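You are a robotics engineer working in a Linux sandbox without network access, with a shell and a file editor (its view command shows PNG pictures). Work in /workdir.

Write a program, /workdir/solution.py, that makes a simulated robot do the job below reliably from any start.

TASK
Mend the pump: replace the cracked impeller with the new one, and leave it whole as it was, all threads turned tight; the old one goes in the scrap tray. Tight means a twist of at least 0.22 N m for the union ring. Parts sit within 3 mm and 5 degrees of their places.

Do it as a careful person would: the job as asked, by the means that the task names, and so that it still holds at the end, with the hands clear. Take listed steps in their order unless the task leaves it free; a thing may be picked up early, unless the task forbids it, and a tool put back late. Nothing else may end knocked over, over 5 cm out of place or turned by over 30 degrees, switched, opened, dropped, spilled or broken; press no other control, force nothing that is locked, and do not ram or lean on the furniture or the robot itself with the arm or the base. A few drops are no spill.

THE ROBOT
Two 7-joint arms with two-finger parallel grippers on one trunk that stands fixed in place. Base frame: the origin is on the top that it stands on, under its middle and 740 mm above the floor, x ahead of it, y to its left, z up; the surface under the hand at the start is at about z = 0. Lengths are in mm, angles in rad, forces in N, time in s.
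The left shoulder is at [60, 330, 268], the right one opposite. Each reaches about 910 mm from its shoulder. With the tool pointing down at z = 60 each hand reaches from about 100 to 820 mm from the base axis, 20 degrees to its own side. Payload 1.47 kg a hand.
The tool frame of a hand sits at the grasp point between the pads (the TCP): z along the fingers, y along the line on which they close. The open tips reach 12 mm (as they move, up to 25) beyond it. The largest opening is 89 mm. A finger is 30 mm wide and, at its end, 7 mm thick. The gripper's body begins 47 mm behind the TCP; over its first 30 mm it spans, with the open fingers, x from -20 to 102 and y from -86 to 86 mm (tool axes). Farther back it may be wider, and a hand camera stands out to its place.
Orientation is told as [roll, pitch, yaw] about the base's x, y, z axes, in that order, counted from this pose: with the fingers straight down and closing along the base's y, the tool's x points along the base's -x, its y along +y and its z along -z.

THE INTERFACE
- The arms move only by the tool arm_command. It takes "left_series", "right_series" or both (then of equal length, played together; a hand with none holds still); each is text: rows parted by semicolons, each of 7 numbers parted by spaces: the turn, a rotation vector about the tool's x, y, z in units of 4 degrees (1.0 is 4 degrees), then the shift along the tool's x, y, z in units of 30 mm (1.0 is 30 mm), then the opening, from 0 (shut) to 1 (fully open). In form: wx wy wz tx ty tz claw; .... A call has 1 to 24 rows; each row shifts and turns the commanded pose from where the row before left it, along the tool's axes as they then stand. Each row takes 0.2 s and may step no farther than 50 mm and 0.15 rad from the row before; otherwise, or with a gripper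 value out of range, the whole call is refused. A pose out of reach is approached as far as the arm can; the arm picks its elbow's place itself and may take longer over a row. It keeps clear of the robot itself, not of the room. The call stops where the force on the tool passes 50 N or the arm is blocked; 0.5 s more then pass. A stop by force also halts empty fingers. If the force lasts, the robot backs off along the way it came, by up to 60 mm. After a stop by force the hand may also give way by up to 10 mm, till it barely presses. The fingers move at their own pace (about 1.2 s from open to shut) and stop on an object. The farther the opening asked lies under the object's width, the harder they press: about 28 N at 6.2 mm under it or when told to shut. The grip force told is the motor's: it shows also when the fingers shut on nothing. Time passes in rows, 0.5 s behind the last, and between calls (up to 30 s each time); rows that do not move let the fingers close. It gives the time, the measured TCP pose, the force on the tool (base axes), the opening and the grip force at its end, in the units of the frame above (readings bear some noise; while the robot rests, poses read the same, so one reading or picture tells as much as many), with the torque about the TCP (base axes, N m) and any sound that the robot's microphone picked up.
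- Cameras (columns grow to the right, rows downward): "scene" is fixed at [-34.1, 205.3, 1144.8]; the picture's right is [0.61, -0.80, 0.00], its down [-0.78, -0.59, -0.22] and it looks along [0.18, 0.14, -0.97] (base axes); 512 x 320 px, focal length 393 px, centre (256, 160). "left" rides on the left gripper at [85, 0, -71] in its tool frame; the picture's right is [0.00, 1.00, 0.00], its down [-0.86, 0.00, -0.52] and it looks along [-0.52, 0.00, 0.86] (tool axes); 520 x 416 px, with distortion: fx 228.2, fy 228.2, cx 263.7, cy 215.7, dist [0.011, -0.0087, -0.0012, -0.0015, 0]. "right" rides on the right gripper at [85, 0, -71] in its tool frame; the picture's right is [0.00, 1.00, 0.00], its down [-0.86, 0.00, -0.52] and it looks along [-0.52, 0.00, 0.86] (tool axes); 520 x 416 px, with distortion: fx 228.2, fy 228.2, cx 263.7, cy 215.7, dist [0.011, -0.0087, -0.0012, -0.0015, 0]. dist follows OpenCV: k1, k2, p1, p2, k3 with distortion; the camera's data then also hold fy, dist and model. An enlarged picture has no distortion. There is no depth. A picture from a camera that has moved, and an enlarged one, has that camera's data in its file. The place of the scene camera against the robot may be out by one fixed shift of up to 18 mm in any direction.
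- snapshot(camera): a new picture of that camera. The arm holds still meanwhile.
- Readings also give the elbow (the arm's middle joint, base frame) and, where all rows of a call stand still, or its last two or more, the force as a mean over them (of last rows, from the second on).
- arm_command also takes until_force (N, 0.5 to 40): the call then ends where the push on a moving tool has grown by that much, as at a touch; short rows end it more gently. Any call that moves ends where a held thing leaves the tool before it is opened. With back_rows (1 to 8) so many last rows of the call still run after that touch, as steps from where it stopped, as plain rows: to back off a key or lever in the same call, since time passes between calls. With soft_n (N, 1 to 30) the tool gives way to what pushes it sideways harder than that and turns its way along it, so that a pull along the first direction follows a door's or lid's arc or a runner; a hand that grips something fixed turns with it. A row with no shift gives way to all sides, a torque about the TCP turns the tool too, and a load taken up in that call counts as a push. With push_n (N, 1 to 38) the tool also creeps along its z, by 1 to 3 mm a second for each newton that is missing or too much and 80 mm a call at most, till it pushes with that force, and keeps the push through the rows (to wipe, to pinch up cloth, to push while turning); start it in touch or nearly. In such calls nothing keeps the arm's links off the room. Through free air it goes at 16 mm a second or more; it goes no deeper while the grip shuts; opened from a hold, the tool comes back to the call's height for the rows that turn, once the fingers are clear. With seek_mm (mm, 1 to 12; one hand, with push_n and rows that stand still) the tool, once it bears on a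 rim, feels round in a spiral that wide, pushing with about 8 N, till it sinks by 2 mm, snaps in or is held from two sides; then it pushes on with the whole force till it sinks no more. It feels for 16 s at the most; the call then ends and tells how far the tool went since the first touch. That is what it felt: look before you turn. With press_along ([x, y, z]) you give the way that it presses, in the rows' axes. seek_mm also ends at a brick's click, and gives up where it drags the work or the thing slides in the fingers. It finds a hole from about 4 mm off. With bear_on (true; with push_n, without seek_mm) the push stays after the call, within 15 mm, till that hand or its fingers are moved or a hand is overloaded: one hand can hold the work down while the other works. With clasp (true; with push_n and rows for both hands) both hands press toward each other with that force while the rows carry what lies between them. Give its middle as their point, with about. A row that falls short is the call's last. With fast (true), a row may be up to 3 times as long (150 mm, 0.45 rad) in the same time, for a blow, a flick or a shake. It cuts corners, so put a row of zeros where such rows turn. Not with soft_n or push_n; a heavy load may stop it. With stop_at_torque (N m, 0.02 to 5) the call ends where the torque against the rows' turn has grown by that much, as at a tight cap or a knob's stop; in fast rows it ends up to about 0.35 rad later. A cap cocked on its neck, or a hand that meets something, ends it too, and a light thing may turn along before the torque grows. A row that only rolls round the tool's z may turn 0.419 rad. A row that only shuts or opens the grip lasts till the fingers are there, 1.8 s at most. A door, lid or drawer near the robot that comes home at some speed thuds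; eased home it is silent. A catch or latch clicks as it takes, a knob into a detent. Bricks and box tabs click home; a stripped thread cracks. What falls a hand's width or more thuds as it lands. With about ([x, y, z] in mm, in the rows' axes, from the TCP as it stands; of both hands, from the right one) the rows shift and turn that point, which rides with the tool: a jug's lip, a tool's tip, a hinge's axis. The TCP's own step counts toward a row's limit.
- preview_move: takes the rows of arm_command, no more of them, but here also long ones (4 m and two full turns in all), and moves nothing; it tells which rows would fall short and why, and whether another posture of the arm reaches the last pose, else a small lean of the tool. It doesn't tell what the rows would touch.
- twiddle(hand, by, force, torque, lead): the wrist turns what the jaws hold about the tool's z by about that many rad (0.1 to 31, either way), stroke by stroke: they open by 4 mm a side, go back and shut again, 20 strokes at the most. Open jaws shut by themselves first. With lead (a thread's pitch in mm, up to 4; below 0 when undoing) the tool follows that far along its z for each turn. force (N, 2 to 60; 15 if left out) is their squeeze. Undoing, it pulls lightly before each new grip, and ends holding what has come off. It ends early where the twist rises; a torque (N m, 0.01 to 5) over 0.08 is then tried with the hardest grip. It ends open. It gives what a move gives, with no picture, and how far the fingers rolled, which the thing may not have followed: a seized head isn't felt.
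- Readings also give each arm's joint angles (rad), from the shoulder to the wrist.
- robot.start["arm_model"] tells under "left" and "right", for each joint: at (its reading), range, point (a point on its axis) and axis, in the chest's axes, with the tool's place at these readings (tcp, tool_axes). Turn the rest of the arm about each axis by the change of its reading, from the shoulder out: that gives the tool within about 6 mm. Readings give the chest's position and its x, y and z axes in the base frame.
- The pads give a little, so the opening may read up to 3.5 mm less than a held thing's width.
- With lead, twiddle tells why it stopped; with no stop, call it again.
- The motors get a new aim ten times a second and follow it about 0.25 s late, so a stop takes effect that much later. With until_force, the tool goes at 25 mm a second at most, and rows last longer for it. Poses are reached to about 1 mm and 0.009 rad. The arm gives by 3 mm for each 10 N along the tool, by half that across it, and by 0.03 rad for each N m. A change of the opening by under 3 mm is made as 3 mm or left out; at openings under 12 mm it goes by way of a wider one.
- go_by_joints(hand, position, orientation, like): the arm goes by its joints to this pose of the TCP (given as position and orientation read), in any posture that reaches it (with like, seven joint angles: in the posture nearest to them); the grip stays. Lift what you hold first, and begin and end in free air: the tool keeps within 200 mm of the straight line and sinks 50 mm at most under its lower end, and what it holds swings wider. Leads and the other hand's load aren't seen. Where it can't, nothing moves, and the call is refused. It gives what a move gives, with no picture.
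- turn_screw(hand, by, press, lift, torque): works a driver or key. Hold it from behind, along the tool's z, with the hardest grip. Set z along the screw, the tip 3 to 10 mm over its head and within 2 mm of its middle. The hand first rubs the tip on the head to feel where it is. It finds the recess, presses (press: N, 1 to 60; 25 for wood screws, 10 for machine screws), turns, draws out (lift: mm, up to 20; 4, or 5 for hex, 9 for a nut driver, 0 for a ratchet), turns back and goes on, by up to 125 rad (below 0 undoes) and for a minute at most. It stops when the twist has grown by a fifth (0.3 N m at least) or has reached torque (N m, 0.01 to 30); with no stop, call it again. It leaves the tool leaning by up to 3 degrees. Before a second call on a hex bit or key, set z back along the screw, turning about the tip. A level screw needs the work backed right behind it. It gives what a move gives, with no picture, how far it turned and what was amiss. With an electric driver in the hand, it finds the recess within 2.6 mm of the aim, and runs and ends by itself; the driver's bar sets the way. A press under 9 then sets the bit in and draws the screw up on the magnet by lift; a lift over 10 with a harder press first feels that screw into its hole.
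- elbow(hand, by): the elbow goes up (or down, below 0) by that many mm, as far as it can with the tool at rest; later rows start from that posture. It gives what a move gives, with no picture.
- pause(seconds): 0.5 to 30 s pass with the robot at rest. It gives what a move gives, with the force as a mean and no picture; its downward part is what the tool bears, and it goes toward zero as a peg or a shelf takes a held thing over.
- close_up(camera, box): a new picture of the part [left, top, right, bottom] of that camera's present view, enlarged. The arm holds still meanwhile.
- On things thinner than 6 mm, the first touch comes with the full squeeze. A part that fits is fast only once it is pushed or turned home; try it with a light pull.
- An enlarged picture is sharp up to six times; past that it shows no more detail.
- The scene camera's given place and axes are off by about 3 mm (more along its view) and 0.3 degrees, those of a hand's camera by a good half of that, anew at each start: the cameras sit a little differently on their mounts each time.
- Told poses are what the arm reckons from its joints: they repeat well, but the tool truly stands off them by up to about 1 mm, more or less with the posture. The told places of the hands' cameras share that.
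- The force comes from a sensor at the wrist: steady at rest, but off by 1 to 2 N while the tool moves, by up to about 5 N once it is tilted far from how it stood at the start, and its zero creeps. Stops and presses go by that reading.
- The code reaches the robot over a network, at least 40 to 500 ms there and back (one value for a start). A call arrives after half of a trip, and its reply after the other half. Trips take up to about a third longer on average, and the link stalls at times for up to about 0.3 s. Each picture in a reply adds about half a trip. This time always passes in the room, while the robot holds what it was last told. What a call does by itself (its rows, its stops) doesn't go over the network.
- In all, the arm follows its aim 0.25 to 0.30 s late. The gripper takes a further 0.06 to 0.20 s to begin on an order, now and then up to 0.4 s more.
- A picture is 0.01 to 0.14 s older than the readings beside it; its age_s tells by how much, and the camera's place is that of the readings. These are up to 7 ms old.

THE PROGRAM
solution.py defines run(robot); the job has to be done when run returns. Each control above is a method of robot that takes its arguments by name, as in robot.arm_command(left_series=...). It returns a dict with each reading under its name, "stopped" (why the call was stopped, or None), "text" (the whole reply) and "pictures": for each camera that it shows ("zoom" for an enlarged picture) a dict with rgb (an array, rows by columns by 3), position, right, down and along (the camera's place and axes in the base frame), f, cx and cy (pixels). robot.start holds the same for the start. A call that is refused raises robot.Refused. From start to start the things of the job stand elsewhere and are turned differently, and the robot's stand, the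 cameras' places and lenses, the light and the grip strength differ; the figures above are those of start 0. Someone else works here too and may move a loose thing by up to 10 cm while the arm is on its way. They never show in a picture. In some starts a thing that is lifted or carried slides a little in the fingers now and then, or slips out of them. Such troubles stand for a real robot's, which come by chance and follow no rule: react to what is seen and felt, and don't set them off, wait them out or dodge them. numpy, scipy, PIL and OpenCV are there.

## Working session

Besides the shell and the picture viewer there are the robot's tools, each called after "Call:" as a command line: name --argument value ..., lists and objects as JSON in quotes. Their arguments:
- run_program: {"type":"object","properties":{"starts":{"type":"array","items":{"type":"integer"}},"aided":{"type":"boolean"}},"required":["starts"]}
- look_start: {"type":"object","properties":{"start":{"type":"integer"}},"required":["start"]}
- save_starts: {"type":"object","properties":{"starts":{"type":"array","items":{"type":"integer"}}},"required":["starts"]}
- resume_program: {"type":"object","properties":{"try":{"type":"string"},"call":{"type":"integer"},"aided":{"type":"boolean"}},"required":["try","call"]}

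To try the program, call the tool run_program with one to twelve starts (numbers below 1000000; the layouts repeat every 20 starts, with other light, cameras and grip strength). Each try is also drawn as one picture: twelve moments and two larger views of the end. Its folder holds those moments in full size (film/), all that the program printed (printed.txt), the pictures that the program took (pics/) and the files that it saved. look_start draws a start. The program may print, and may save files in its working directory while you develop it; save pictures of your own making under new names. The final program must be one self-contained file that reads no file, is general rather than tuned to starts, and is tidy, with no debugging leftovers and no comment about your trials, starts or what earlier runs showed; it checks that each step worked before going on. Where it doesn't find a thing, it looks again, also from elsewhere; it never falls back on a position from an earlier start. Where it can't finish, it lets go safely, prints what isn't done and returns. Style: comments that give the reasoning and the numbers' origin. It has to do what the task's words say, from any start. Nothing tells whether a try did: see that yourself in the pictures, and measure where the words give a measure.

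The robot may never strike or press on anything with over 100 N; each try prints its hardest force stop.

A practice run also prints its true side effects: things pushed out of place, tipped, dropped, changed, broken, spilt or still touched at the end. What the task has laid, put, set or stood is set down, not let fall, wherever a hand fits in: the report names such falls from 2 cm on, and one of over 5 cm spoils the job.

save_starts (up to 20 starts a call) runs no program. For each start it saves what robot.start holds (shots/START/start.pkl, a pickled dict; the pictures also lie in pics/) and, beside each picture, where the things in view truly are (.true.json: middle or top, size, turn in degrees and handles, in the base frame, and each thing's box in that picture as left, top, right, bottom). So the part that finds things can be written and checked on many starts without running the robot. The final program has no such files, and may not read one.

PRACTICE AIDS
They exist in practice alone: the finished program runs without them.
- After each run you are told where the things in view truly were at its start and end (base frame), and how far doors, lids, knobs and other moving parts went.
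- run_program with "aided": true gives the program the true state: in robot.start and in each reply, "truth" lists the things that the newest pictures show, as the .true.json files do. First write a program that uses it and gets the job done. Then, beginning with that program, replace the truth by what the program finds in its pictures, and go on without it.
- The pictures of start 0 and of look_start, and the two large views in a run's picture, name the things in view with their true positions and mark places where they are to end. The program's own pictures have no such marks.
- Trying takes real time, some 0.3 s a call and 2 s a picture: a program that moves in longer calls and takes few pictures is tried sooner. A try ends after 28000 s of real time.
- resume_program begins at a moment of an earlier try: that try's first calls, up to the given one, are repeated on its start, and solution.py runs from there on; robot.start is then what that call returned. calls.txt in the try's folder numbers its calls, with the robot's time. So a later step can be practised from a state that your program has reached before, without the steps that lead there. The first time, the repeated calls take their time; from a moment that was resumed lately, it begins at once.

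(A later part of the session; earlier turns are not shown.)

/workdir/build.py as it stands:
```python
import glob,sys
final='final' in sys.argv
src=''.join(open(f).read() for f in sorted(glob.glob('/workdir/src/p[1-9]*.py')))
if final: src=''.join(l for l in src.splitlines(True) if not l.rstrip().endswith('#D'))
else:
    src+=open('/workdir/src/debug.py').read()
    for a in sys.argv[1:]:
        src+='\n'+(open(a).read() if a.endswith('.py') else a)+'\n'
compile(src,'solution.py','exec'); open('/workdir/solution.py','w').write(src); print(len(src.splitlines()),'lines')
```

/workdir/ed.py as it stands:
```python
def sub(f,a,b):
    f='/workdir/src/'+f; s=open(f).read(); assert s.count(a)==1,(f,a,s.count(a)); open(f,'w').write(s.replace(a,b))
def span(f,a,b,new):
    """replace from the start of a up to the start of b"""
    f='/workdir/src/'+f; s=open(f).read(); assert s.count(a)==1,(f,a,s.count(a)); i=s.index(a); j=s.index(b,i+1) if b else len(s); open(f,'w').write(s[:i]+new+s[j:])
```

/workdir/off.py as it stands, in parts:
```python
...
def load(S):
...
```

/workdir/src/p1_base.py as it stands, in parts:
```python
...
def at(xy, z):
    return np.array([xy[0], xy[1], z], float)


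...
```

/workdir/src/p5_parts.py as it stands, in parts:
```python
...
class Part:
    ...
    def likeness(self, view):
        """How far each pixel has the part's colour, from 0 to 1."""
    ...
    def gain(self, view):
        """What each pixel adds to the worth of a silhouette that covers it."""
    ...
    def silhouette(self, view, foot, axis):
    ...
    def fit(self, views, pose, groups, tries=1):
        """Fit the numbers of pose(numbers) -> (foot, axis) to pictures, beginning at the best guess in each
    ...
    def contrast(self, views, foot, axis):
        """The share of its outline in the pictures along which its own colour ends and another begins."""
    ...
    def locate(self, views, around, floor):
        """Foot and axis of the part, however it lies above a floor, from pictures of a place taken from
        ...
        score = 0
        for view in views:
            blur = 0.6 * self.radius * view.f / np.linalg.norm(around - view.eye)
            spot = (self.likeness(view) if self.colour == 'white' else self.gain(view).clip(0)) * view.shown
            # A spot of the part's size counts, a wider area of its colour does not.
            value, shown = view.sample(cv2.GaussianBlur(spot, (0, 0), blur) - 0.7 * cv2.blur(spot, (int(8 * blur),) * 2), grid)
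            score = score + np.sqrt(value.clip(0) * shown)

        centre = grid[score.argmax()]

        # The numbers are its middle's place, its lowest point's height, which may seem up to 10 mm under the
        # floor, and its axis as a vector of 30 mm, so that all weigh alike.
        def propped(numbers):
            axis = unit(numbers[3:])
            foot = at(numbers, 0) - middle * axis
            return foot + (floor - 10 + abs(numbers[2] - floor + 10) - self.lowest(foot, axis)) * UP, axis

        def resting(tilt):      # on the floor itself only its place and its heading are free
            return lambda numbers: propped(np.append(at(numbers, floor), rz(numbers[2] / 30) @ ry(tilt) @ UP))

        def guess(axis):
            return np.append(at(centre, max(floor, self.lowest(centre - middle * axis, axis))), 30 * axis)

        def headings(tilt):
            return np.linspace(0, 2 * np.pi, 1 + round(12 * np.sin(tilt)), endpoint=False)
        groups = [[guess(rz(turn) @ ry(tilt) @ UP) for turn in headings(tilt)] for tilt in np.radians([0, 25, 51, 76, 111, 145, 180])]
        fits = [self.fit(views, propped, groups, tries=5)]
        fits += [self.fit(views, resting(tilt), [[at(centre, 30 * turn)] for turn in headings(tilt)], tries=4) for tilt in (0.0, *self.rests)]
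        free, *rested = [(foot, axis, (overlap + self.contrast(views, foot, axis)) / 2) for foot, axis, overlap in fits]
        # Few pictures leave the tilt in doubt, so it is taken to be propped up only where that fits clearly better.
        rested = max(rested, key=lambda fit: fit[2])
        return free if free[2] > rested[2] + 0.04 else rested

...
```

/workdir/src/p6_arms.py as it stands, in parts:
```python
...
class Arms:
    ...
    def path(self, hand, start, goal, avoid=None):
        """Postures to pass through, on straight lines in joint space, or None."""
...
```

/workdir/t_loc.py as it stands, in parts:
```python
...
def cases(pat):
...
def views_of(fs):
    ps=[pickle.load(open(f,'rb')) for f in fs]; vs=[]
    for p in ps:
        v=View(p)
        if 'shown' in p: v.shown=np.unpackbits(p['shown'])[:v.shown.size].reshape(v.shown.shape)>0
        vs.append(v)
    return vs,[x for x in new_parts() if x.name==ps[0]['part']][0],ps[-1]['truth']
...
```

```bash
cd /workdir && cat > /tmp/e.py <<'E'
import sys; sys.path.insert(0,'/workdir')
from ed import *
span('p5_parts.py','''        fits = [self.fit(views, propped''','''        free, *rested''','''        fits = [self.fit(views, propped, groups, tries=5), self.fit(views, resting(0.0), [[at(centre, 0)]])]
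        starts = (centre, fits[1][0])
        fits += [self.fit(views, resting(tilt), [[at(xy, 30 * turn) for xy in starts] for turn in headings(tilt)], tries=6)
                 for tilt in self.rests]
''')
sub('p5_parts.py','''shown)

        centre = grid''','''shown)
        centre = grid''')
E
python /tmp/e.py && python build.py && time python t_loc.py 'runs/027*' 'runs/037*' 'runs/039*' 'runs/040*' | tail -50; python - <<'E'
import pickle,numpy as np
R=pickle.load(open('/tmp/loc.pkl','rb'))
for r in R:
    if r[2]=='new impeller' and r[5]<0.72: print(r[0][0],r[1].round(),(r[3]+24*r[4]).round(),round(r[5],2),r[6] and round(r[6]),round(r[10]))
E
```

```text
1667 lines
132 cases 1.8494620828917532
miss runs/037_start44/k21l.pkl new impeller ov 0.40 err 99.9 tilt 50/44 lead 57 low 5
miss runs/037_start46/k14l.pkl new impeller ov 0.52 err 6.0 tilt 111/76 lead 5 low 0
miss runs/037_start46/k38l.pkl new impeller ov 0.52 err 9.8 tilt 111/76 lead 17 low 0
miss runs/037_start48/k15l.pkl union ring ov 0.90 err 45.0 tilt 180/77 lead 35 low 0
miss runs/040_start53/k07l.pkl cover ov 0.51 err 22.9 tilt 111/111 lead 18 low 0
miss runs/040_start53/k11l.pkl cover ov 0.48 err 23.3 tilt 111/111 lead 16 low 0
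miss runs/040_start53/k30l.pkl cover ov 0.52 err 28.1 tilt 105/111 lead 1 low 11
miss runs/040_start53/k33l.pkl cover ov 0.50 err 38.7 tilt 51/111 lead 11 low 0
miss runs/040_start53/k38l.pkl cover ov 0.50 err 38.0 tilt 51/111 lead 10 low 0
miss runs/040_start53/k47l.pkl cover ov 0.51 err 22.7 tilt 111/111 lead 18 low 0
miss runs/040_start53/k66l.pkl cover ov 0.53 err 32.4 tilt 104/111 lead 1 low 18
miss runs/040_start53/k69l.pkl cover ov 0.51 err 38.6 tilt 51/111 lead 11 low 0
miss runs/040_start53/k74l.pkl cover ov 0.47 err 37.3 tilt 51/111 lead 4 low 0
runs/037_start44/k21l.pkl [300. 265.  20.] [295. 272.  29.] 0.4 100 5
runs/037_start44/k37l.pkl [260. 300. 125.] [259. 299. 106.] 0.72 2 80
runs/037_start45/k09l.pkl [340. 101. 125.] [296. 148. 149.] 0.23 337 133
runs/037_start46/k14l.pkl [70. 30. 20.] [61. 25. 16.] 0.52 6 0
runs/037_start46/k15l.pkl [ -75. -150.   20.] [ -90. -178.   17.] 0.35 259 0
runs/037_start46/k17l.pkl [114. -99. 125.] [ 149. -117.  102.] 0.14 189 78
runs/037_start46/k21l.pkl [ 160. -118.   30.] [ 148. -100.   16.] 0.45 154 0
runs/037_start46/k25l.pkl [133. -53.  30.] [117. -64.  16.] 0.43 107 0
runs/037_start46/k29l.pkl [ 67. -79.  30.] [ 108. -144.   17.] 0.51 178 0
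runs/037_start46/k31l.pkl [ 109. -145.   19.] [ 112. -133.   16.] 0.51 169 0
runs/037_start46/k34l.pkl [  94. -145.   30.] [ 114. -137.   24.] 0.4 173 0
runs/037_start46/k38l.pkl [70. 45. 20.] [75. 28. 16.] 0.52 10 0
runs/037_start46/k41l.pkl [ -65. -165.   20.] [ -82. -187.   16.] 0.36 261 0
runs/037_start46/k43l.pkl [-190.   30.   20.] [-219.   31.   24.] 0.52 284 0
real	2m3.884s
user	4m0.099s
sys	0m5.021s
```

```bash
cd /workdir && cat > /tmp/g.py <<'E'
import sys; sys.path.insert(0,'/workdir')
from t_loc import *
out=[]
for fs,point in cases(sys.argv[1]):
    if any(k in fs[0] for k in sys.argv[2:]):
        vs,part,t=views_of(fs); foot,axis,m=part.locate(vs,point,0); print(fs,point,m,part.contrast(vs,foot,axis))
        for v in vs:
            g=part.gain(v); im=v.rgb[:,:,::-1].clip(0,255).astype(np.uint8).copy(); im[~v.shown,0]=90
            cv2.drawContours(im, cv2.findContours(np.uint8(part.silhouette(v, foot, axis) > .5), cv2.RETR_LIST, cv2.CHAIN_APPROX_NONE)[0], -1, (255, 0, 255), 1)
            out.append(np.vstack([im,np.dstack([np.uint8(255*part.likeness(v))]*3)]))
cv2.imwrite('/tmp/m.jpg',cv2.resize(np.hstack(out[:8]),None,fx=.5,fy=.5))
E
python /tmp/g.py runs/037_start46 k14l k38l k29l k43l
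```

```text
['runs/037_start46/k14l.pkl'] [70. 30. 20.] 0.5226487587798725 0.451441123268821
['runs/037_start46/k29l.pkl', 'runs/037_start46/k30l.pkl'] [ 67.45 -79.13  30.  ] 0.5129870664983913 0.4139909529507011
['runs/037_start46/k38l.pkl', 'runs/037_start46/k39l.pkl', 'runs/037_start46/k40l.pkl'] [70. 45. 20.] 0.5249685450223315 0.48327990449015856
['runs/037_start46/k43l.pkl'] [-190.   30.   20.] 0.5208396736486458 0.4552262671199846
```

View /tmp/m.jpg

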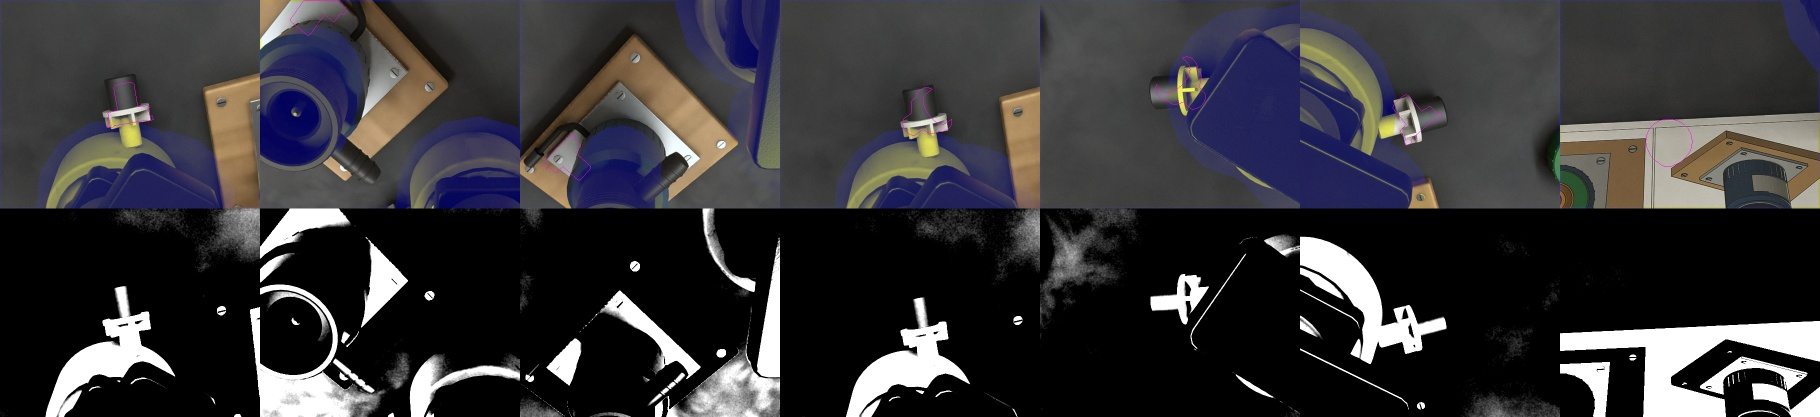

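```bash
cd /workdir && ls && wc -l src/*.py && cat build.py
```

```text
build.py
data
ed.py
kin0.py
kin1.py
lg.py
lib0.py
mont.py
off.py
pics
runs
shots
solution.py
src
src_bak1
src_bak2
src_bak3
src_bak4
start0
stats.py
stats2.py
summ.py
t_edge.py
t_fam.py
t_fit.py
t_fit2.py
t_grip.py
t_kin.py
t_loc.py
t_map.py
t_plan.py
t_prof.py
t_room.py
t_sight.py
v_sv.py
   72 src/debug.py
   75 src/p1_base.py
  106 src/p2_kin.py
   83 src/p3_view.py
  139 src/p4_room.py
  203 src/p5_parts.py
  349 src/p6_arms.py
  640 src/p7_job.py
    7 src/x_apart.py
   28 src/x_drop.py
   22 src/x_fit.py
   16 src/x_go.py
   10 src/x_lost.py
   13 src/x_lost2.py
   25 src/x_stress.py
 1788 total
import glob,sys
final='final' in sys.argv
src=''.join(open(f).read() for f in sorted(glob.glob('/workdir/src/p[1-9]*.py')))
if final: src=''.join(l for l in src.splitlines(True) if not l.rstrip().endswith('#D'))
else:
    src+=open('/workdir/src/debug.py').read()
    for a in sys.argv[1:]:
        src+='\n'+(open(a).read() if a.endswith('.py') else a)+'\n'
compile(src,'solution.py','exec'); open('/workdir/solution.py','w').write(src); print(len(src.splitlines()),'lines')
```

```bash
cd /workdir && cat src/p1_base.py src/p2_kin.py
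```

```text
"""Mend the pump: take off the union ring and the cover, swap the cracked impeller for
the new one, put the old one in the scrap tray, and close the pump tight again.

Lengths are in mm, angles in rad, forces in N; places are in the robot's base frame.
"""
import contextlib
import itertools
import math

import cv2
import numpy as np
from scipy import ndimage, optimize
from scipy.spatial.distance import cdist
from scipy.spatial.transform import Rotation

HANDS = ('left', 'right')
UP = np.array([0.0, 0.0, 1.0])
TOOL_DOWN = np.diag([-1.0, 1.0, -1.0])      # the tool's axes at orientation [0, 0, 0]


class Trouble(Exception):
    """A step has failed in a way that the step itself cannot put right."""


class Lost(Exception):
    """The part in the hand has slipped out of it."""


def other(hand):
    return HANDS[1 - HANDS.index(hand)]


def wrap(angle):
    return (angle + np.pi) % (2 * np.pi) - np.pi


def unit(v):
    return v / np.linalg.norm(v)


def at(xy, z):
    return np.array([xy[0], xy[1], z], float)


def apart(a, b):
    """Distance of two places as seen from above."""
    return math.hypot(a[0] - b[0], a[1] - b[1])


def rz(a):
    c, s = np.cos(a), np.sin(a)
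    o = np.zeros_like(c)
    return np.stack([c, -s, o, s, c, o, o, o, o + 1], -1).reshape(np.shape(a) + (3, 3))


def ry(a):
    c, s = np.cos(a), np.sin(a)
    o = np.zeros_like(c)
    return np.stack([c, o, s, o, o + 1, o, -s, o, c], -1).reshape(np.shape(a) + (3, 3))


def down(yaw, lean=0.0):
    """The tool's axes with the fingers down. A lean above 0 lays the hand over with its camera on top."""
    return rz(yaw) @ TOOL_DOWN @ ry(lean)


def yaw_of(axes):
    return math.atan2(-axes[0, 1], axes[1, 1])


def circle(n):
    a = np.arange(n) * 2 * np.pi / n
    return np.stack([np.cos(a), np.sin(a)], -1)


# ------------------------------------------------------------------ the robot's shape

# Link vectors of the arm at zero joint angles, from robot.start["arm_model"]. The left
# arm is the mirror image of the right one.
UPPER_ARM = np.array([52.5, 0.0, 293.0])
FOREARM = np.array([-77.5, 0.0, 342.5])
WRIST = np.array([-76.0, 0.0, 246.8])

# The links as balls, fitted to pictures of the arm: link, x, y, z, radius. Link 7 is the
# hand, in the tool's axes; its last six balls are the fingers, here shut.
BALLS = np.array([
    (0, 0, 0, -250, 63), (0, 0, 0, -185, 52), (0, 0, 0, -120, 52), (0, -75, 0, -230, 32),
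    (1, 0, 0, -60, 54), (1, 0, -5, 0, 58),
    (2, 0, 72, 0, 58), (2, 0, 66, 60, 56), (2, 0, 40, 120, 58), (2, 0, 0, 175, 54),
    (3, 20, 0, 240, 56), (3, 52, 0, 293, 52),
    (4, 0, -72, 0, 50), (4, -40, -82, 55, 44), (4, -75, -66, 105, 46), (4, -77, -5, 105, 52),
    (4, -77, 0, 160, 46),
    (5, 0, 0, -135, 44), (5, 0, -45, -90, 36), (5, 0, -70, -45, 34), (5, 0, -60, 0, 40),
    (6, 0, 0, 0, 46), (6, -76, 0, -10, 46), (6, -76, 0, 40, 45), (6, -76, 0, 90, 42),
    (7, 0, 0, -115, 42), (7, 0, 26, -78, 33), (7, 0, -26, -78, 33),
    (7, 55, 0, -98, 18), (7, 86, 0, -74, 23),
    (7, 0, 30, -52, 22), (7, 0, -30, -52, 22), (7, 0, 12, -22, 17), (7, 0, -12, -22, 17),
    (7, 0, 3, 6, 15), (7, 0, -3, 6, 15)], float)
LINK = BALLS[:, 0].astype(int)
RADIUS = BALLS[:, 4]
FINGERS = np.arange(len(BALLS)) >= len(BALLS) - 6
COLUMN = LINK <= 1                          # the part of an arm that cannot be moved aside
# The trunk: a foot with a plate on it, and a mast that leans back and bears a box.
TRUNK = np.array([(0, 0, 15, 54), (0, 0, 65, 42), (55, 0, 95, 30), (0, 0, 95, 32), (-80, 0, 100, 38),
                  (-140, 0, 830, 110)] + [(-0.24 * h, 0, 100 + h, 22) for h in range(30, 680, 35)], float)


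class Chain:
    """Kinematics of one arm, for many postures at once."""

    def __init__(self, hand, start):
        model = start['arm_model'][hand]
        self.shoulder = np.array(start['chest position']) + model['point'][0]
        self.range = np.array(model['range'])
        # Asked for an elbow well under the shoulder or a wrist folded far back, go_by_joints may swing the arm into
        # quite another posture.
        self.range[1], self.range[5, 1] = (-1.75, 1.75), 2.17
        self.side = 1 if hand == 'left' else -1
        self.signs = np.array([-self.side, 1] * 3 + [-self.side])

    def frames(self, q):
        """Axes (..., 8, 3, 3) and origins (..., 8, 3) of the links; the last is the tool."""
        q = np.asarray(q) * self.signs + [0, 0, 0, 0, 0, 0, np.pi]
        axes = [np.broadcast_to(np.eye(3), q.shape[:-1] + (3, 3))]
        for i in range(7):
            axes.append(axes[-1] @ (ry if i % 2 else rz)(q[..., i]))
        elbow = self.shoulder + axes[3] @ UPPER_ARM
        wrist = elbow + axes[4] @ FOREARM
        origins = [np.broadcast_to(self.shoulder, elbow.shape)] * 4 + [elbow, wrist, wrist, wrist + axes[6] @ WRIST]
        return np.stack(axes, -3), np.stack(origins, -2)

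    def tool(self, q):
        axes, origins = self.frames(q)
        return origins[..., 7, :], axes[..., 7, :, :]

    def balls(self, q, opening):
        local = BALLS[:, 1:4] * [1, -self.side, 1]
        spread = np.array([0.38, 0.38, 0.5, 0.5, 0.5, 0.5]) * opening
        local[FINGERS, 1] += np.sign(local[FINGERS, 1]) * spread
        axes, origins = self.frames(q)
        return origins[..., LINK, :] + np.einsum('...bij,bj->...bi', axes[..., LINK, :, :], local)

    def postures(self, place, axes, count=36):
        """All postures for a tool pose, with the last joint at count angles round its circle.
        That angle fixes the wrist's centre, hence the elbow's bend; the rest has four branches."""
        q7 = wrap((np.arange(count) + 0.5) * 2 * np.pi / count)
        r6 = axes @ rz(-q7 - np.pi)
        back = np.einsum('nji,nj->ni', r6, self.shoulder - (place - r6 @ WRIST))
        a, b = np.linalg.norm(UPPER_ARM), np.linalg.norm(FOREARM)
        with np.errstate(invalid='ignore', divide='ignore'):
            q4 = (np.arccos(((back ** 2).sum(1) - a * a - b * b) / (2 * a * b))
                  + math.atan2(UPPER_ARM[0], UPPER_ARM[2]) - math.atan2(FOREARM[0], FOREARM[2]))
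            v = -(ry(-q4) @ UPPER_ARM + FOREARM)
            first = np.arcsin(-back[:, 1] / v[:, 0])
            found = []
            for q5 in (first, np.pi - first):
                q6 = np.arctan2(v[:, 0] * np.cos(q5), v[:, 2]) - np.arctan2(back[:, 0], back[:, 2])
                r3 = r6 @ ry(-q6) @ rz(-q5) @ ry(-q4)
                for s in (1, -1):
                    found.append(np.stack([np.arctan2(s * r3[:, 1, 2], s * r3[:, 0, 2]), s * np.arccos(r3[:, 2, 2]),
                                           np.arctan2(s * r3[:, 2, 1], -s * r3[:, 2, 0]), q4, q5, q6, q7], -1))
            q = wrap(np.concatenate(found)) * self.signs
            # Bending the wrist the other way (joint 6 below 0) would take swinging the tool up on the way there.
            return q[((q > self.range[:, 0]) & (q < self.range[:, 1])).all(1) & (q[:, 5] > 0)]

    def follow(self, q, shift=(0, 0, 0), turn=(0, 0, 0), steps=5):
        """The postures (..., steps, 7) that arm_command goes through for a straight move: it
        takes the smallest joint motion, so even a plain roll of the tool swings the elbow."""
        q, way = np.array(q, float), []
        twist = np.concatenate([np.divide(shift, 1000), turn])[:, None] / (3 * steps)
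        for i in range(3 * steps):
            axes, origins = self.frames(q)
            pivots = np.stack([axes[..., j + 1, :, 1 if j % 2 else 2] * self.signs[j] for j in range(7)], -2)
            rates = np.concatenate([np.cross(pivots, origins[..., 7:, :] - origins[..., 1:, :]) / 1000, pivots], -1)
            normal = np.swapaxes(rates, -1, -2) @ rates + 1e-5 * np.eye(6)
            q = q + (rates @ np.linalg.inv(normal) @ twist)[..., 0]
            if i % 3 == 2:
                way.append(q)
        return np.stack(way, -2)
```

```bash
cd /workdir && cat src/p3_view.py src/p4_room.py
```

```text
# ------------------------------------------------------------------ pictures

# A hand's camera in the tool's axes: its place, and the (x, z) of its view and its picture's down.
CAMERA, CAMERA_ALONG, CAMERA_DOWN = np.array([85, 0, -71]), np.array([-0.52, 0.86]), np.array([-0.86, -0.52])
FINGER_ROW, LOAD_ROW = 245, 200     # in a hand's picture the fingers, and what they hold, lie below these rows
# Measured after white balance: hue and its spread in degrees, least and most saturation.
COLOURS = {'green': (122, 32, 0.17, 1), 'brass': (34, 13, 0.53, 1), 'blue': (213, 20, 0.25, 1),
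           'red': (2, 9, 0.22, 1), 'brick': (18, 10, 0.28, 0.7), 'pale': (0, 180, 0, 0.22)}


class View:
    """A picture with its camera, white-balanced and sorted by colour."""

    def __init__(self, picture, tint=(1, 1, 1)):
        self.eye = np.array(picture['position'], float)
        self.axes = np.array([picture[k] for k in ('right', 'down', 'along')], float)
        self.f, self.centre = picture['f'], np.array([picture['cx'], picture['cy']])
        rgb = np.asarray(picture['rgb'], np.float32)
        if 'dist' in picture:
            lens = np.array([[self.f, 0, self.centre[0]], [0, self.f, self.centre[1]], [0, 0, 1]])
            rgb = cv2.undistort(rgb, lens, np.array(picture['dist']))
        self.rgb = rgb / np.float32(tint)
        self.hue, self.sat, self.light = cv2.split(cv2.cvtColor(cv2.GaussianBlur(self.rgb, (0, 0), 0.7), cv2.COLOR_RGB2HSV))
        self.shown = np.pad(np.ones(np.subtract(self.hue.shape, 6), bool), 3)     # pixels that count

    def hide(self, balls):
        """Leave out the pixels that these balls (x, y, z, radius) cover."""
        hidden = np.zeros(self.shown.shape, np.uint8)
        for ball in balls:
            reach = np.linalg.norm(ball[:3] - self.eye)
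            if reach > 1.05 * ball[3]:
                way = (ball[:3] - self.eye) / reach
                across = unit(np.cross(way, self.axes[0] + 0.1 * self.axes[1]))
                rim = circle(14) @ [across, np.cross(way, across)] * ball[3] * reach / math.sqrt(reach ** 2 - ball[3] ** 2)
                uv, depth = self.pixels(ball[:3] + rim)
                if (depth > 0.1 * reach).all():
                    cv2.fillConvexPoly(hidden, np.int32(uv), 1)
        self.shown &= hidden == 0

    def pixels(self, points):
        local = (np.asarray(points) - self.eye) @ self.axes.T
        return self.centre + self.f * local[..., :2] / np.maximum(local[..., 2:], 1), local[..., 2]

    def point(self, uv, z):
        """The place at height z that a pixel shows."""
        uv = np.asarray(uv, float)
        ray = np.concatenate([(uv - self.centre) / self.f, np.ones(uv.shape[:-1] + (1,))], -1) @ self.axes
        return self.eye + ray * (z - self.eye[2]) / ray[..., 2:]

    def sample(self, image, points):
        """The image's values at these places, and whether the view shows each of them."""
        uv, depth = self.pixels(points)
        u, v = np.moveaxis(np.rint(uv).astype(int), -1, 0)
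        height, width = self.shown.shape
        u, v = u.clip(0, width - 1), v.clip(0, height - 1)
        return image[v, u], self.shown[v, u] & (depth > 20)

    def colour(self, name):
        """Where the picture has the colour of a thing."""
        hue, spread, least, most = COLOURS[name]
        return ((abs((self.hue - hue + 180) % 360 - 180) <= spread) & (self.sat >= least) & (self.sat <= most)
                & (self.light > 28))

    def bare(self, most=0.13, lightest=135):
        """Where the picture shows the dark grey bench. The floor is warmer (saturation over 0.07),
        but so is the bench where the wall throws light on it."""
        smooth = cv2.blur(self.rgb, (3, 3))
        return (np.ptp(smooth, axis=2) < np.minimum(most * self.light, 10)) & (self.light < lightest) & (self.light > 25)

    def white(self, size):
        """Where the picture shows pale spots, under size pixels wide, that outshine their surroundings."""
        ground = cv2.morphologyEx(self.light, cv2.MORPH_OPEN, np.ones((size, size)))
        return self.colour('pale') & (self.light > 1.3 * ground + 8) & (ground < 135)


def tint_of(views):
    """A camera's colour cast: the colour that it gives to the grey bench in front of the robot."""
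    spots = np.stack(np.meshgrid(np.arange(100, 400, 8), np.arange(-300, 300, 8), [0]), -1).reshape(-1, 3)
    colours = np.concatenate([rgb[shown] for rgb, shown in (v.sample(v.rgb, spots) for v in views)])
    colours = colours[(colours.mean(1) < 140) & (colours.mean(1) > 25)]
    return np.median(colours / colours[:, 1:2], 0) if len(colours) > 50 else np.ones(3)


# ------------------------------------------------------------------ the room

CELL = 5
PLAN = np.stack(np.meshgrid(np.arange(-450, 950, CELL), np.arange(-1050, 1050, CELL), [0], indexing='ij'), -1)[:, :, 0]
BLOCK_HEIGHT = 280          # nothing on the bench is higher than the standing leaflet


def cell(xy):
    index = np.rint((np.asarray(xy)[..., :2] - PLAN[0, 0, :2]) / CELL).astype(int)
    return index[..., 0].clip(0, PLAN.shape[0] - 1), index[..., 1].clip(0, PLAN.shape[1] - 1)


def near(xy, radius):
    return np.hypot(PLAN[..., 0] - xy[0], PLAN[..., 1] - xy[1]) < radius


def patches(discs):
    return np.any([near(xy, radius) for xy, radius in discs], 0)


def blobs(mask):
    """The connected parts of a mask, largest first."""
    labels, count = ndimage.label(mask)
    sizes = np.bincount(labels.ravel(), minlength=count + 1)[1:]
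    return (labels == i + 1 for i in np.argsort(-sizes))


def votes(views, masks, points):
    """How many of the views show each place in their mask, and how many show it at all."""
    samples = [view.sample(mask, points) for view, mask in zip(views, masks)]
    return sum(value & shown for value, shown in samples) * 1.0, sum(shown for _, shown in samples) * 1.0


def share(views, masks, z):
    """For each cell, the share of the views that see their mask at height z above it."""
    hits, shown = votes(views, masks, PLAN + z * UP)
    return hits / (shown + 0.5)


class Room:
    """What pictures from several places tell about the bench, the wall and the things."""

    def __init__(self, views):
        self.views = views
        grey, self.seen = votes(views, [view.bare(0.055) for view in views], PLAN)
        core = next(blobs(ndimage.binary_opening(grey > 0.45 * self.seen, iterations=8)), None)
        if core is None:
            raise Trouble('the bench is not in view')
        # The bench is the rectangle round the grey area that has most of that area's rim on its sides.
        ways = circle(360).reshape(4, 90, 2)
        rim = ways @ PLAN[core & ~ndimage.binary_erosion(core)][:, :2].T
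        best = (rim > rim.max(2, keepdims=True) - 10).sum((0, 2)).argmax()
        ways, edges = ways[:, best], rim[:, best].max(1)
        inside = edges - PLAN[..., :2] @ ways.T
        # The bench stands with a long side at the wall: the one with more brick and less floor beyond it.
        brick = share(views, [view.colour('brick') for view in views], 0) > 0.3
        floor = share(views, [view.colour('pale') & (view.light > 70) for view in views], 0) > 0.3
        long_sides = (0, 2) if edges[0] + edges[2] < edges[1] + edges[3] else (1, 3)
        bands = [(inside[..., i] < -10) & (inside[..., i] > -150) & (np.delete(inside, i, -1).min(-1) > 0) for i in long_sides]
        walled = [(3 * brick[band].sum() - floor[band].sum()) / ((self.seen[band] > 0).sum() + 200) for band in bands]
        back = long_sides[np.argmax(walled)]
        # No floor shows on that side, so there the wider test tells how far the bench goes.
        self.bare_masks = [view.bare() for view in views]
        bare = (votes(views, self.bare_masks, PLAN)[0] > 0.2 * self.seen) & (np.delete(inside, back, -1).min(-1) > 0)
        self.bare = next(blobs(ndimage.binary_opening(bare, iterations=4)))
        self.wall = ways[back], np.percentile(PLAN[self.bare][:, :2] @ ways[back], 99.7)
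        inside[..., back] += self.wall[1] - edges[back]
        self.margin = inside.min(-1)
        self.covered, self.field = np.zeros_like(core), None

    def peaks(self, score, least):
        score, found = score * (self.margin > 10), []
        while score.max() > least and len(found) < 3:
            found.append(PLAN.reshape(-1, 3)[score.argmax(), :2] * 1.0)
            score[near(found[-1], 60)] = 0
        return found

    def pumps(self):
        """Likely places of the pump: brass over a green ring over a blue motor. The leaflet has
        drawings of it, but these do not line up in views from different places."""
        def mean_share(name, z, radius):
            return ndimage.uniform_filter(share(self.views, [v.colour(name) for v in self.views], z), 2 * radius // CELL + 1)
        return self.peaks(mean_share('green', 116, 25) * mean_share('brass', 142, 8) * (0.2 + mean_share('blue', 45, 30)), 0.01)

    def tray(self, views):
        """The middle of the red tray (130 x 90 mm) and the way of its long side, if most of it is in view."""
        blob = next(blobs((share(views, [v.colour('red') for v in views], 14) > 0.4) & (self.margin > 0)), None)
        if blob is not None and blob.sum() * CELL ** 2 > 0.5 * 130 * 90:
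            middle, sides, angle = cv2.minAreaRect(np.float32(PLAN[blob][:, :2]))
            if min(sides) > 65 and 100 < max(sides) < 190:
                return np.array([*middle, math.radians(angle + 90 * (sides[1] > sides[0]))])

    def sightings(self, part, views, taken, last=None):
        """Likely places of a loose part, standing or lying: a spot of its colour with bare bench round it,
        outside the taken (place, radius) patches, and rather near its last place than far from it."""
        masks = [v.white(int(60 * v.f / v.eye[2]) | 1) if part.colour == 'white' else part.likeness(v) > 0.7 for v in views]
        spot = np.max([ndimage.gaussian_filter(share(views, masks, z * part.height), 0.45 * part.radius / CELL) for z in (0.3, 0.55)], 0)
        if last is not None:
            spot *= 0.7 + 1.3 * np.exp(-np.linalg.norm(PLAN[..., :2] - last[:2], axis=-1) / 200)
        allowed = ~ndimage.binary_dilation(self.covered, iterations=3) & ~patches(taken) & (self.margin > 12)
        return self.peaks(spot * ndimage.uniform_filter(1.0 * (self.bare | (self.seen == 0)), 21) * allowed, 0.08)

    def map_obstacles(self, pump, known):
        """A large patch that covers the bench, outside the known (place, radius) patches, is an obstacle
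        as high as no view looks through it. Hidden cells are taken to be like the nearest seen one."""
        pump = np.array([1e4, 1e4]) if pump is None else pump
        for view in self.views:
            view.hide([(*pump, z, radius) for z, radius in ((30, 48), (70, 48), (110, 42), (150, 24))])
        self.seen = votes(self.views, self.bare_masks, PLAN)[1]
        rest = (self.margin > 0) & ~patches(known)
        covered = ndimage.binary_opening(rest & (self.seen > 0) & ~self.bare & (self.margin > 15), iterations=3)
        large = [blob for blob in blobs(covered) if blob.sum() * CELL ** 2 > 8000]
        covered = np.any(large + [covered & False], 0)
        nearest = ndimage.distance_transform_edt(~covered & ~self.bare, return_distances=False, return_indices=True)
        self.covered = covered[tuple(nearest)] & rest
        through = [ndimage.binary_erosion(mask & self.bare[cell(v.point(np.dstack(np.indices(mask.shape)[::-1]), 0))], iterations=2)
                   for v, mask in zip(self.views, self.bare_masks)]
        levels, coarse = np.arange(0, 420, 2 * CELL), self.covered[::2, ::2]
        solid = np.zeros(coarse.shape + levels.shape, bool)
        columns = PLAN[::2, ::2][coarse][:, None] + levels[:, None] * UP
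        # The leaflet has its back to the wall, give or take 15 degrees, and rises by 2 mm for each mm from its
        # front edge. No view from the front shows that slope.
        backwards = (rz(np.radians(np.arange(-15, 16, 5))) @ at(self.wall[0], 0))[:, :2].T
        tops = np.full(len(columns), 0.0)
        for blob in large:
            depth = (columns[:, 0, :2] @ backwards - (PLAN[blob][:, :2] @ backwards).min(0)).min(1)
            tops = np.maximum(tops, np.minimum(2.5 * depth + 15, BLOCK_HEIGHT))
        solid[coarse] = (votes(self.views, through, columns)[0].cumsum(1) == 0) & (levels <= tops[:, None])
        self.field = ndimage.distance_transform_edt(~solid) * 2 * CELL if solid.any() else None

    def distance(self, points):
        """From points to the wall or the nearest obstacle."""
        gap = self.wall[1] - points[..., :2] @ self.wall[0]
        if self.field is not None:
            index = np.moveaxis((points - PLAN[0, 0]) / (2 * CELL), -1, 0)
            gap = np.minimum(gap, ndimage.map_coordinates(self.field, index, order=1, mode='nearest'))
        return gap
```

```bash
cd /workdir && cat src/p5_parts.py
```

```text
# ------------------------------------------------------------------ the parts

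FINGER_HALF, FINGER_THICK = 15, 7   # half of a finger's width; its thickness at the tip
PAD_GIVE = 3.5                      # by so much the opening may read other than a held thing's width


def square_to(axis):
    """Two directions at right angles to an axis and to each other."""
    across = unit(np.cross(axis, [0.6, 0.8, 0] if abs(axis[2]) > 0.5 else UP))
    return np.array([across, np.cross(axis, across)])


class Part:
    """A loose part. All are round: outline lists the coloured pieces as (radius, height) pairs, counted
    from the part's foot, as measured in close pictures. Its pose is its foot's place and its axis."""

    def __init__(self, name, colour, outline, handles, seat, rests, rotor=(), hole=()):
        self.name, self.colour, self.outline, self.rotor, self.hole = name, colour, outline, rotor, hole
        self.handles = handles  # where fingers can take it: (from height, to height, width); the first is the usual one
        self.seat = seat        # its foot's height in the whole pump
        self.rests = np.radians(rests)      # its tilt in each way in which it can lie on the bench
        self.radius, self.height = np.concatenate(outline).max(0)
        self.tips = 21 if hole else 25      # how far past the TCP the fingertips reach when they hold it
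        self.grip = handles[0][0] + self.tips       # the TCP's height over its foot
        self.width = handles[0][2]
        self.play = 15 if hole else 20      # by which the jaws are opened wider than what they are to take
        self.opening = self.width + self.play
        self.squeeze = self.width - 12      # the opening to ask for, so that the jaws press with their full force
        self.likely = 0.53 if colour == 'white' else 0.72     # the least match of its outline with pictures of it
        self.place = None       # where it was last seen, out of the pump and the hands
        self.standing = True    # whether it is thought to stand there upright on the bench
        self.posture = None     # the arm's posture when it was set down there
        self.top = None         # the TCP's height with the fingertips on it in the whole pump

    def lowest(self, foot, axis):
        radius, height = np.concatenate(self.outline + [np.reshape(self.rotor, (-1, 2))]).T
        return foot[2] + (height * axis[2] - radius * math.hypot(*axis[:2])).min()

    def girth(self, height):
        """Its greatest radius within 2.5 mm of each of these heights."""
        return np.max([np.interp(height + step, *np.transpose(piece)[::-1], left=0, right=0)
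                       for piece in self.outline for step in (-2.5, 0, 2.5)], 0)

    def likeness(self, view):
        """How far each pixel has the part's colour, from 0 to 1."""
        red, green, blue = cv2.split(cv2.GaussianBlur(view.rgb, (0, 0), 0.7))
        if self.colour == 'green':
            return np.clip(((green - np.maximum(red, blue)) / (view.light + 10) - 0.03) / 0.08, 0, 1)
        if self.colour == 'brass':
            return np.clip(((red - blue) / (view.light + 10) - 0.2) / 0.2, 0, 1) * (abs(view.hue - 32) < 18)
        bench = np.median(view.light[view.shown & (view.sat < 0.15)]) if (view.shown & (view.sat < 0.15)).any() else 255
        return np.clip((view.light / bench - 1.1) / 0.25, 0, 1) * (view.sat < 0.27)

    def gain(self, view):
        """What each pixel adds to the worth of a silhouette that covers it."""
        likeness = self.likeness(view)
        gain = 2 * likeness - 1
        if self.colour == 'brass':          # highlights on it are as pale as the pump's wooden board
            gain = np.minimum(gain, np.clip((view.sat - 0.5) / 0.12, 0.1, 1))
        if self.colour == 'white':
            # In shade, white is hardly lighter than the bench, so the outline's edges count most:
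            # the sum of a field's divergence over the silhouette is its flux through the outline.
            rows, columns = np.gradient(np.log(cv2.GaussianBlur(view.light, (0, 0), 1.0) + 10))
            size = np.hypot(rows, columns) + 0.03
            gain = likeness - 0.3 - 25 * (np.gradient(rows / size, axis=0) + np.gradient(columns / size, axis=1))
        return np.float32(gain * view.shown)

    def silhouette(self, view, foot, axis):
        rim = circle(32) @ square_to(axis)

        def fill(*pieces):
            mask = np.zeros(view.shown.shape, np.uint8)
            for piece in pieces:
                uv = view.pixels(np.concatenate([foot + z * axis + r * rim for r, z in piece]))[0]
                cv2.fillConvexPoly(mask, cv2.convexHull(np.int32(uv.clip(-2000, 2000) * 16)), 255, cv2.LINE_AA, 4)
            return mask
        mask = fill(*self.outline)
        if self.hole:                       # one sees through the ring where one sees through both of its ends
            mask = cv2.subtract(mask, np.minimum(fill(self.hole[:1]), fill(self.hole[1:])))
        if self.rotor and (view.eye - foot) @ axis < self.rotor[1][1]:
            mask = cv2.subtract(mask, fill(self.rotor))
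        return mask * np.float32(1 / 255)

    def fit(self, views, pose, groups, tries=1):
        """Fit the numbers of pose(numbers) -> (foot, axis) to pictures, beginning at the best guess in each
        of the most promising groups. Gives that pose and its overlap with the pictures (1 is perfect)."""
        gains = [self.gain(view) for view in views]

        def loss(numbers):
            return -sum(np.vdot(self.silhouette(view, *pose(numbers)), gain) for view, gain in zip(views, gains))

        def refine(numbers, step):
            simplex = numbers + step * np.vstack([0 * numbers, np.eye(len(numbers))])
            return optimize.minimize(loss, numbers, method='Nelder-Mead', options={
                'initial_simplex': simplex, 'xatol': 0.08 * step, 'fatol': np.inf, 'maxfev': 250}).x
        guesses = sorted((min(group, key=loss) for group in groups), key=loss)
        best = min((refine(np.array(numbers, float), 4) for numbers in guesses[:tries]), key=loss)
        foot, axis = pose(refine(best, 1))
        both = either = 0
        for view in views:
            mask, likeness = self.silhouette(view, foot, axis) * view.shown, self.likeness(view) * view.shown
            reach = int(8 * view.f / np.linalg.norm(foot - view.eye)) + 1
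            both += np.minimum(mask, likeness).sum()
            either += np.maximum(mask, likeness * cv2.dilate(mask, np.ones((2 * reach + 1,) * 2))).sum()
        return foot, axis, both / (either + 1)

    def contrast(self, views, foot, axis):
        """The share of its outline in the pictures along which its own colour ends and another begins."""
        edge = length = 0
        for view in views:
            mask, blur = self.silhouette(view, foot, axis), 1.2 * view.f / np.linalg.norm(foot - view.eye)
            rim = (cv2.morphologyEx(np.uint8(mask > 0.5), cv2.MORPH_GRADIENT, np.ones((3, 3))) > 0) & view.shown
            looks = np.dstack([np.log(view.rgb + 15), self.likeness(view)])
            inside, outside = (cv2.GaussianBlur(looks * side[..., None], (0, 0), blur)[rim]
                               / cv2.GaussianBlur(side, (0, 0), blur)[rim, None] for side in (mask, 1 - mask))
            edge += ((abs(inside - outside)[:, :3].max(1) / 0.3).clip(0, 1) * (2 * inside[:, 3]).clip(0, 1)).sum()
            length += rim.sum()
        return edge / (length + 50)

    def locate(self, views, around, floor):
        """Foot and axis of the part, however it lies above a floor, from pictures of a place taken from
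        several sides; and how well they match those pictures, from 0 to 1."""
        middle = np.concatenate(self.outline)[:, 1].mean()
        grid = at(around, floor) + np.mgrid[-60:61:4, -60:61:4, 8:(70 if floor else 46):4].reshape(3, -1).T
        score = 0
        for view in views:
            blur = 0.6 * self.radius * view.f / np.linalg.norm(around - view.eye)
            spot = (self.likeness(view) if self.colour == 'white' else self.gain(view).clip(0)) * view.shown
            # A spot of the part's size counts, a wider area of its colour does not.
            value, shown = view.sample(cv2.GaussianBlur(spot, (0, 0), blur) - 0.7 * cv2.blur(spot, (int(8 * blur),) * 2), grid)
            score = score + np.sqrt(value.clip(0) * shown)
        centre = grid[score.argmax()]

        # The numbers are its middle's place, its lowest point's height, which may seem up to 10 mm under the
        # floor, and its axis as a vector of 30 mm, so that all weigh alike.
        def propped(numbers):
            axis = unit(numbers[3:])
            foot = at(numbers, 0) - middle * axis
            return foot + (floor - 10 + abs(numbers[2] - floor + 10) - self.lowest(foot, axis)) * UP, axis

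        def resting(tilt):      # on the floor itself only its place and its heading are free
            return lambda numbers: propped(np.append(at(numbers, floor), rz(numbers[2] / 30) @ ry(tilt) @ UP))

        def guess(axis):
            return np.append(at(centre, max(floor, self.lowest(centre - middle * axis, axis))), 30 * axis)

        def headings(tilt):
            return np.linspace(0, 2 * np.pi, 1 + round(12 * np.sin(tilt)), endpoint=False)
        groups = [[guess(rz(turn) @ ry(tilt) @ UP) for turn in headings(tilt)] for tilt in np.radians([0, 25, 51, 76, 111, 145, 180])]
        fits = [self.fit(views, propped, groups, tries=5), self.fit(views, resting(0.0), [[at(centre, 0)]])]
        starts = (centre, fits[1][0])
        fits += [self.fit(views, resting(tilt), [[at(xy, 30 * turn) for xy in starts] for turn in headings(tilt)], tries=6)
                 for tilt in self.rests]
        free, *rested = [(foot, axis, (overlap + self.contrast(views, foot, axis)) / 2) for foot, axis, overlap in fits]
        # Few pictures leave the tilt in doubt, so it is taken to be propped up only where that fits clearly better.
        rested = max(rested, key=lambda fit: fit[2])
        return free if free[2] > rested[2] + 0.04 else rested

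    def hold(self, foot, axis, handle, axes, floor):
        """The TCP's place at which fingers with these axes get most of a handle between their pads, clear
        of the floor and the part's wider pieces; and how good that hold is, from 0 to 1."""
        low, high, width = handle
        line = foot + np.linspace(low, high, 12)[:, None] * axis
        places = line.mean(0) - np.mgrid[-25:26, 0:1, 0:30].reshape(3, -1).T @ axes.T
        local = (line - places[:, None]) @ axes
        depth = np.minimum(FINGER_HALF + 2 - abs(local[..., 0]), self.tips - local[..., 2])
        finger = places[:, None] + (self.tips * UP - np.mgrid[-FINGER_HALF:FINGER_HALF + 1:5, 0:1, 0:50:4].reshape(3, -1).T) @ axes.T
        clear = finger[..., 2] - abs(axes[2, 1]) * ((width + self.play) / 2 + FINGER_THICK) > floor + 1.5
        if width < 2 * self.radius:
            height = (finger - foot) @ axis
            out = np.hypot(np.linalg.norm(finger - foot - height[..., None] * axis, axis=-1), width / 2)
            clear &= (height > low) | (out > self.girth(height) + 2.5)
        worth = (depth / 6).clip(0, 1).mean(1) * clear.all(1) - 0.002 * abs(local[..., 0].mean(1))
        return places[worth.argmax()], worth.max()

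    def righted(self, foot, axis):
        """For the part held in this pose (tool's axes): how it is put on the bench with the hand clear of that.
        Best is so nearly upright that it settles on its foot; else it is laid as it will lie still, for a
        second turn. Gives the tilt that is left, the hand's lean and the TCP's height."""
        hand = np.vstack([BALLS[(LINK == 7) & ~FINGERS, 1:] + [0, 0, 0, 14],
                          [(x, 0, self.tips, 1) for x in (-FINGER_HALF, FINGER_HALF)]])
        choices = []
        for lean in np.radians(np.arange(-84, 85, 2)):
            axes = down(0.0, lean)
            rest, tilt = -self.lowest(axes @ foot, axes @ axis), math.acos(np.clip(axes[2] @ axis, -1, 1))
            fall = max(0, (hand[:, 3] - hand[:, :3] @ axes[2]).max() - rest)
            topples = tilt > 0.8 * math.atan2(self.radius, self.height) and abs(tilt - self.rests).min() > 0.04
            choices.append((fall, topples, tilt, lean, rest + fall))
        return min(choices)[2:]


def new_parts():
    impeller = [[(16, 21.3), (16, 23.8)], [(14, 23), (14, 31)], [(7, 23), (7, 47), (6, 48)]]
    cover = [[(18, 0), (18, 5)], [(23.5, 5), (23.5, 8.5)], [(15.5, 8), (11, 24)], [(7.4, 24), (7.4, 50), (6, 54)]]
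    ring, rotor = [[(29, 0), (29, 17), (28, 18)]], [(11.5, 0), (11.5, 21.3)]
    # The usual handles keep the fingertips 2 to 3 mm above the bench, the cover's cone and the impeller's vanes.
    stem_or_disc = [(34, 47, 14), (21, 24, 32)]
    return (Part('union ring', 'green', ring, [(3, 17, 58)], 102, (90, 180), hole=[(24, 0), (16, 18)]),
            Part('cover', 'brass', cover, [(28, 50, 14.7), (5, 8.5, 47)], 106, (51, 111)),
            Part('cracked impeller', 'brass', impeller, stem_or_disc, 78, (76, 111), rotor),
            Part('new impeller', 'white', impeller, stem_or_disc, 78, (76, 111), rotor))
```

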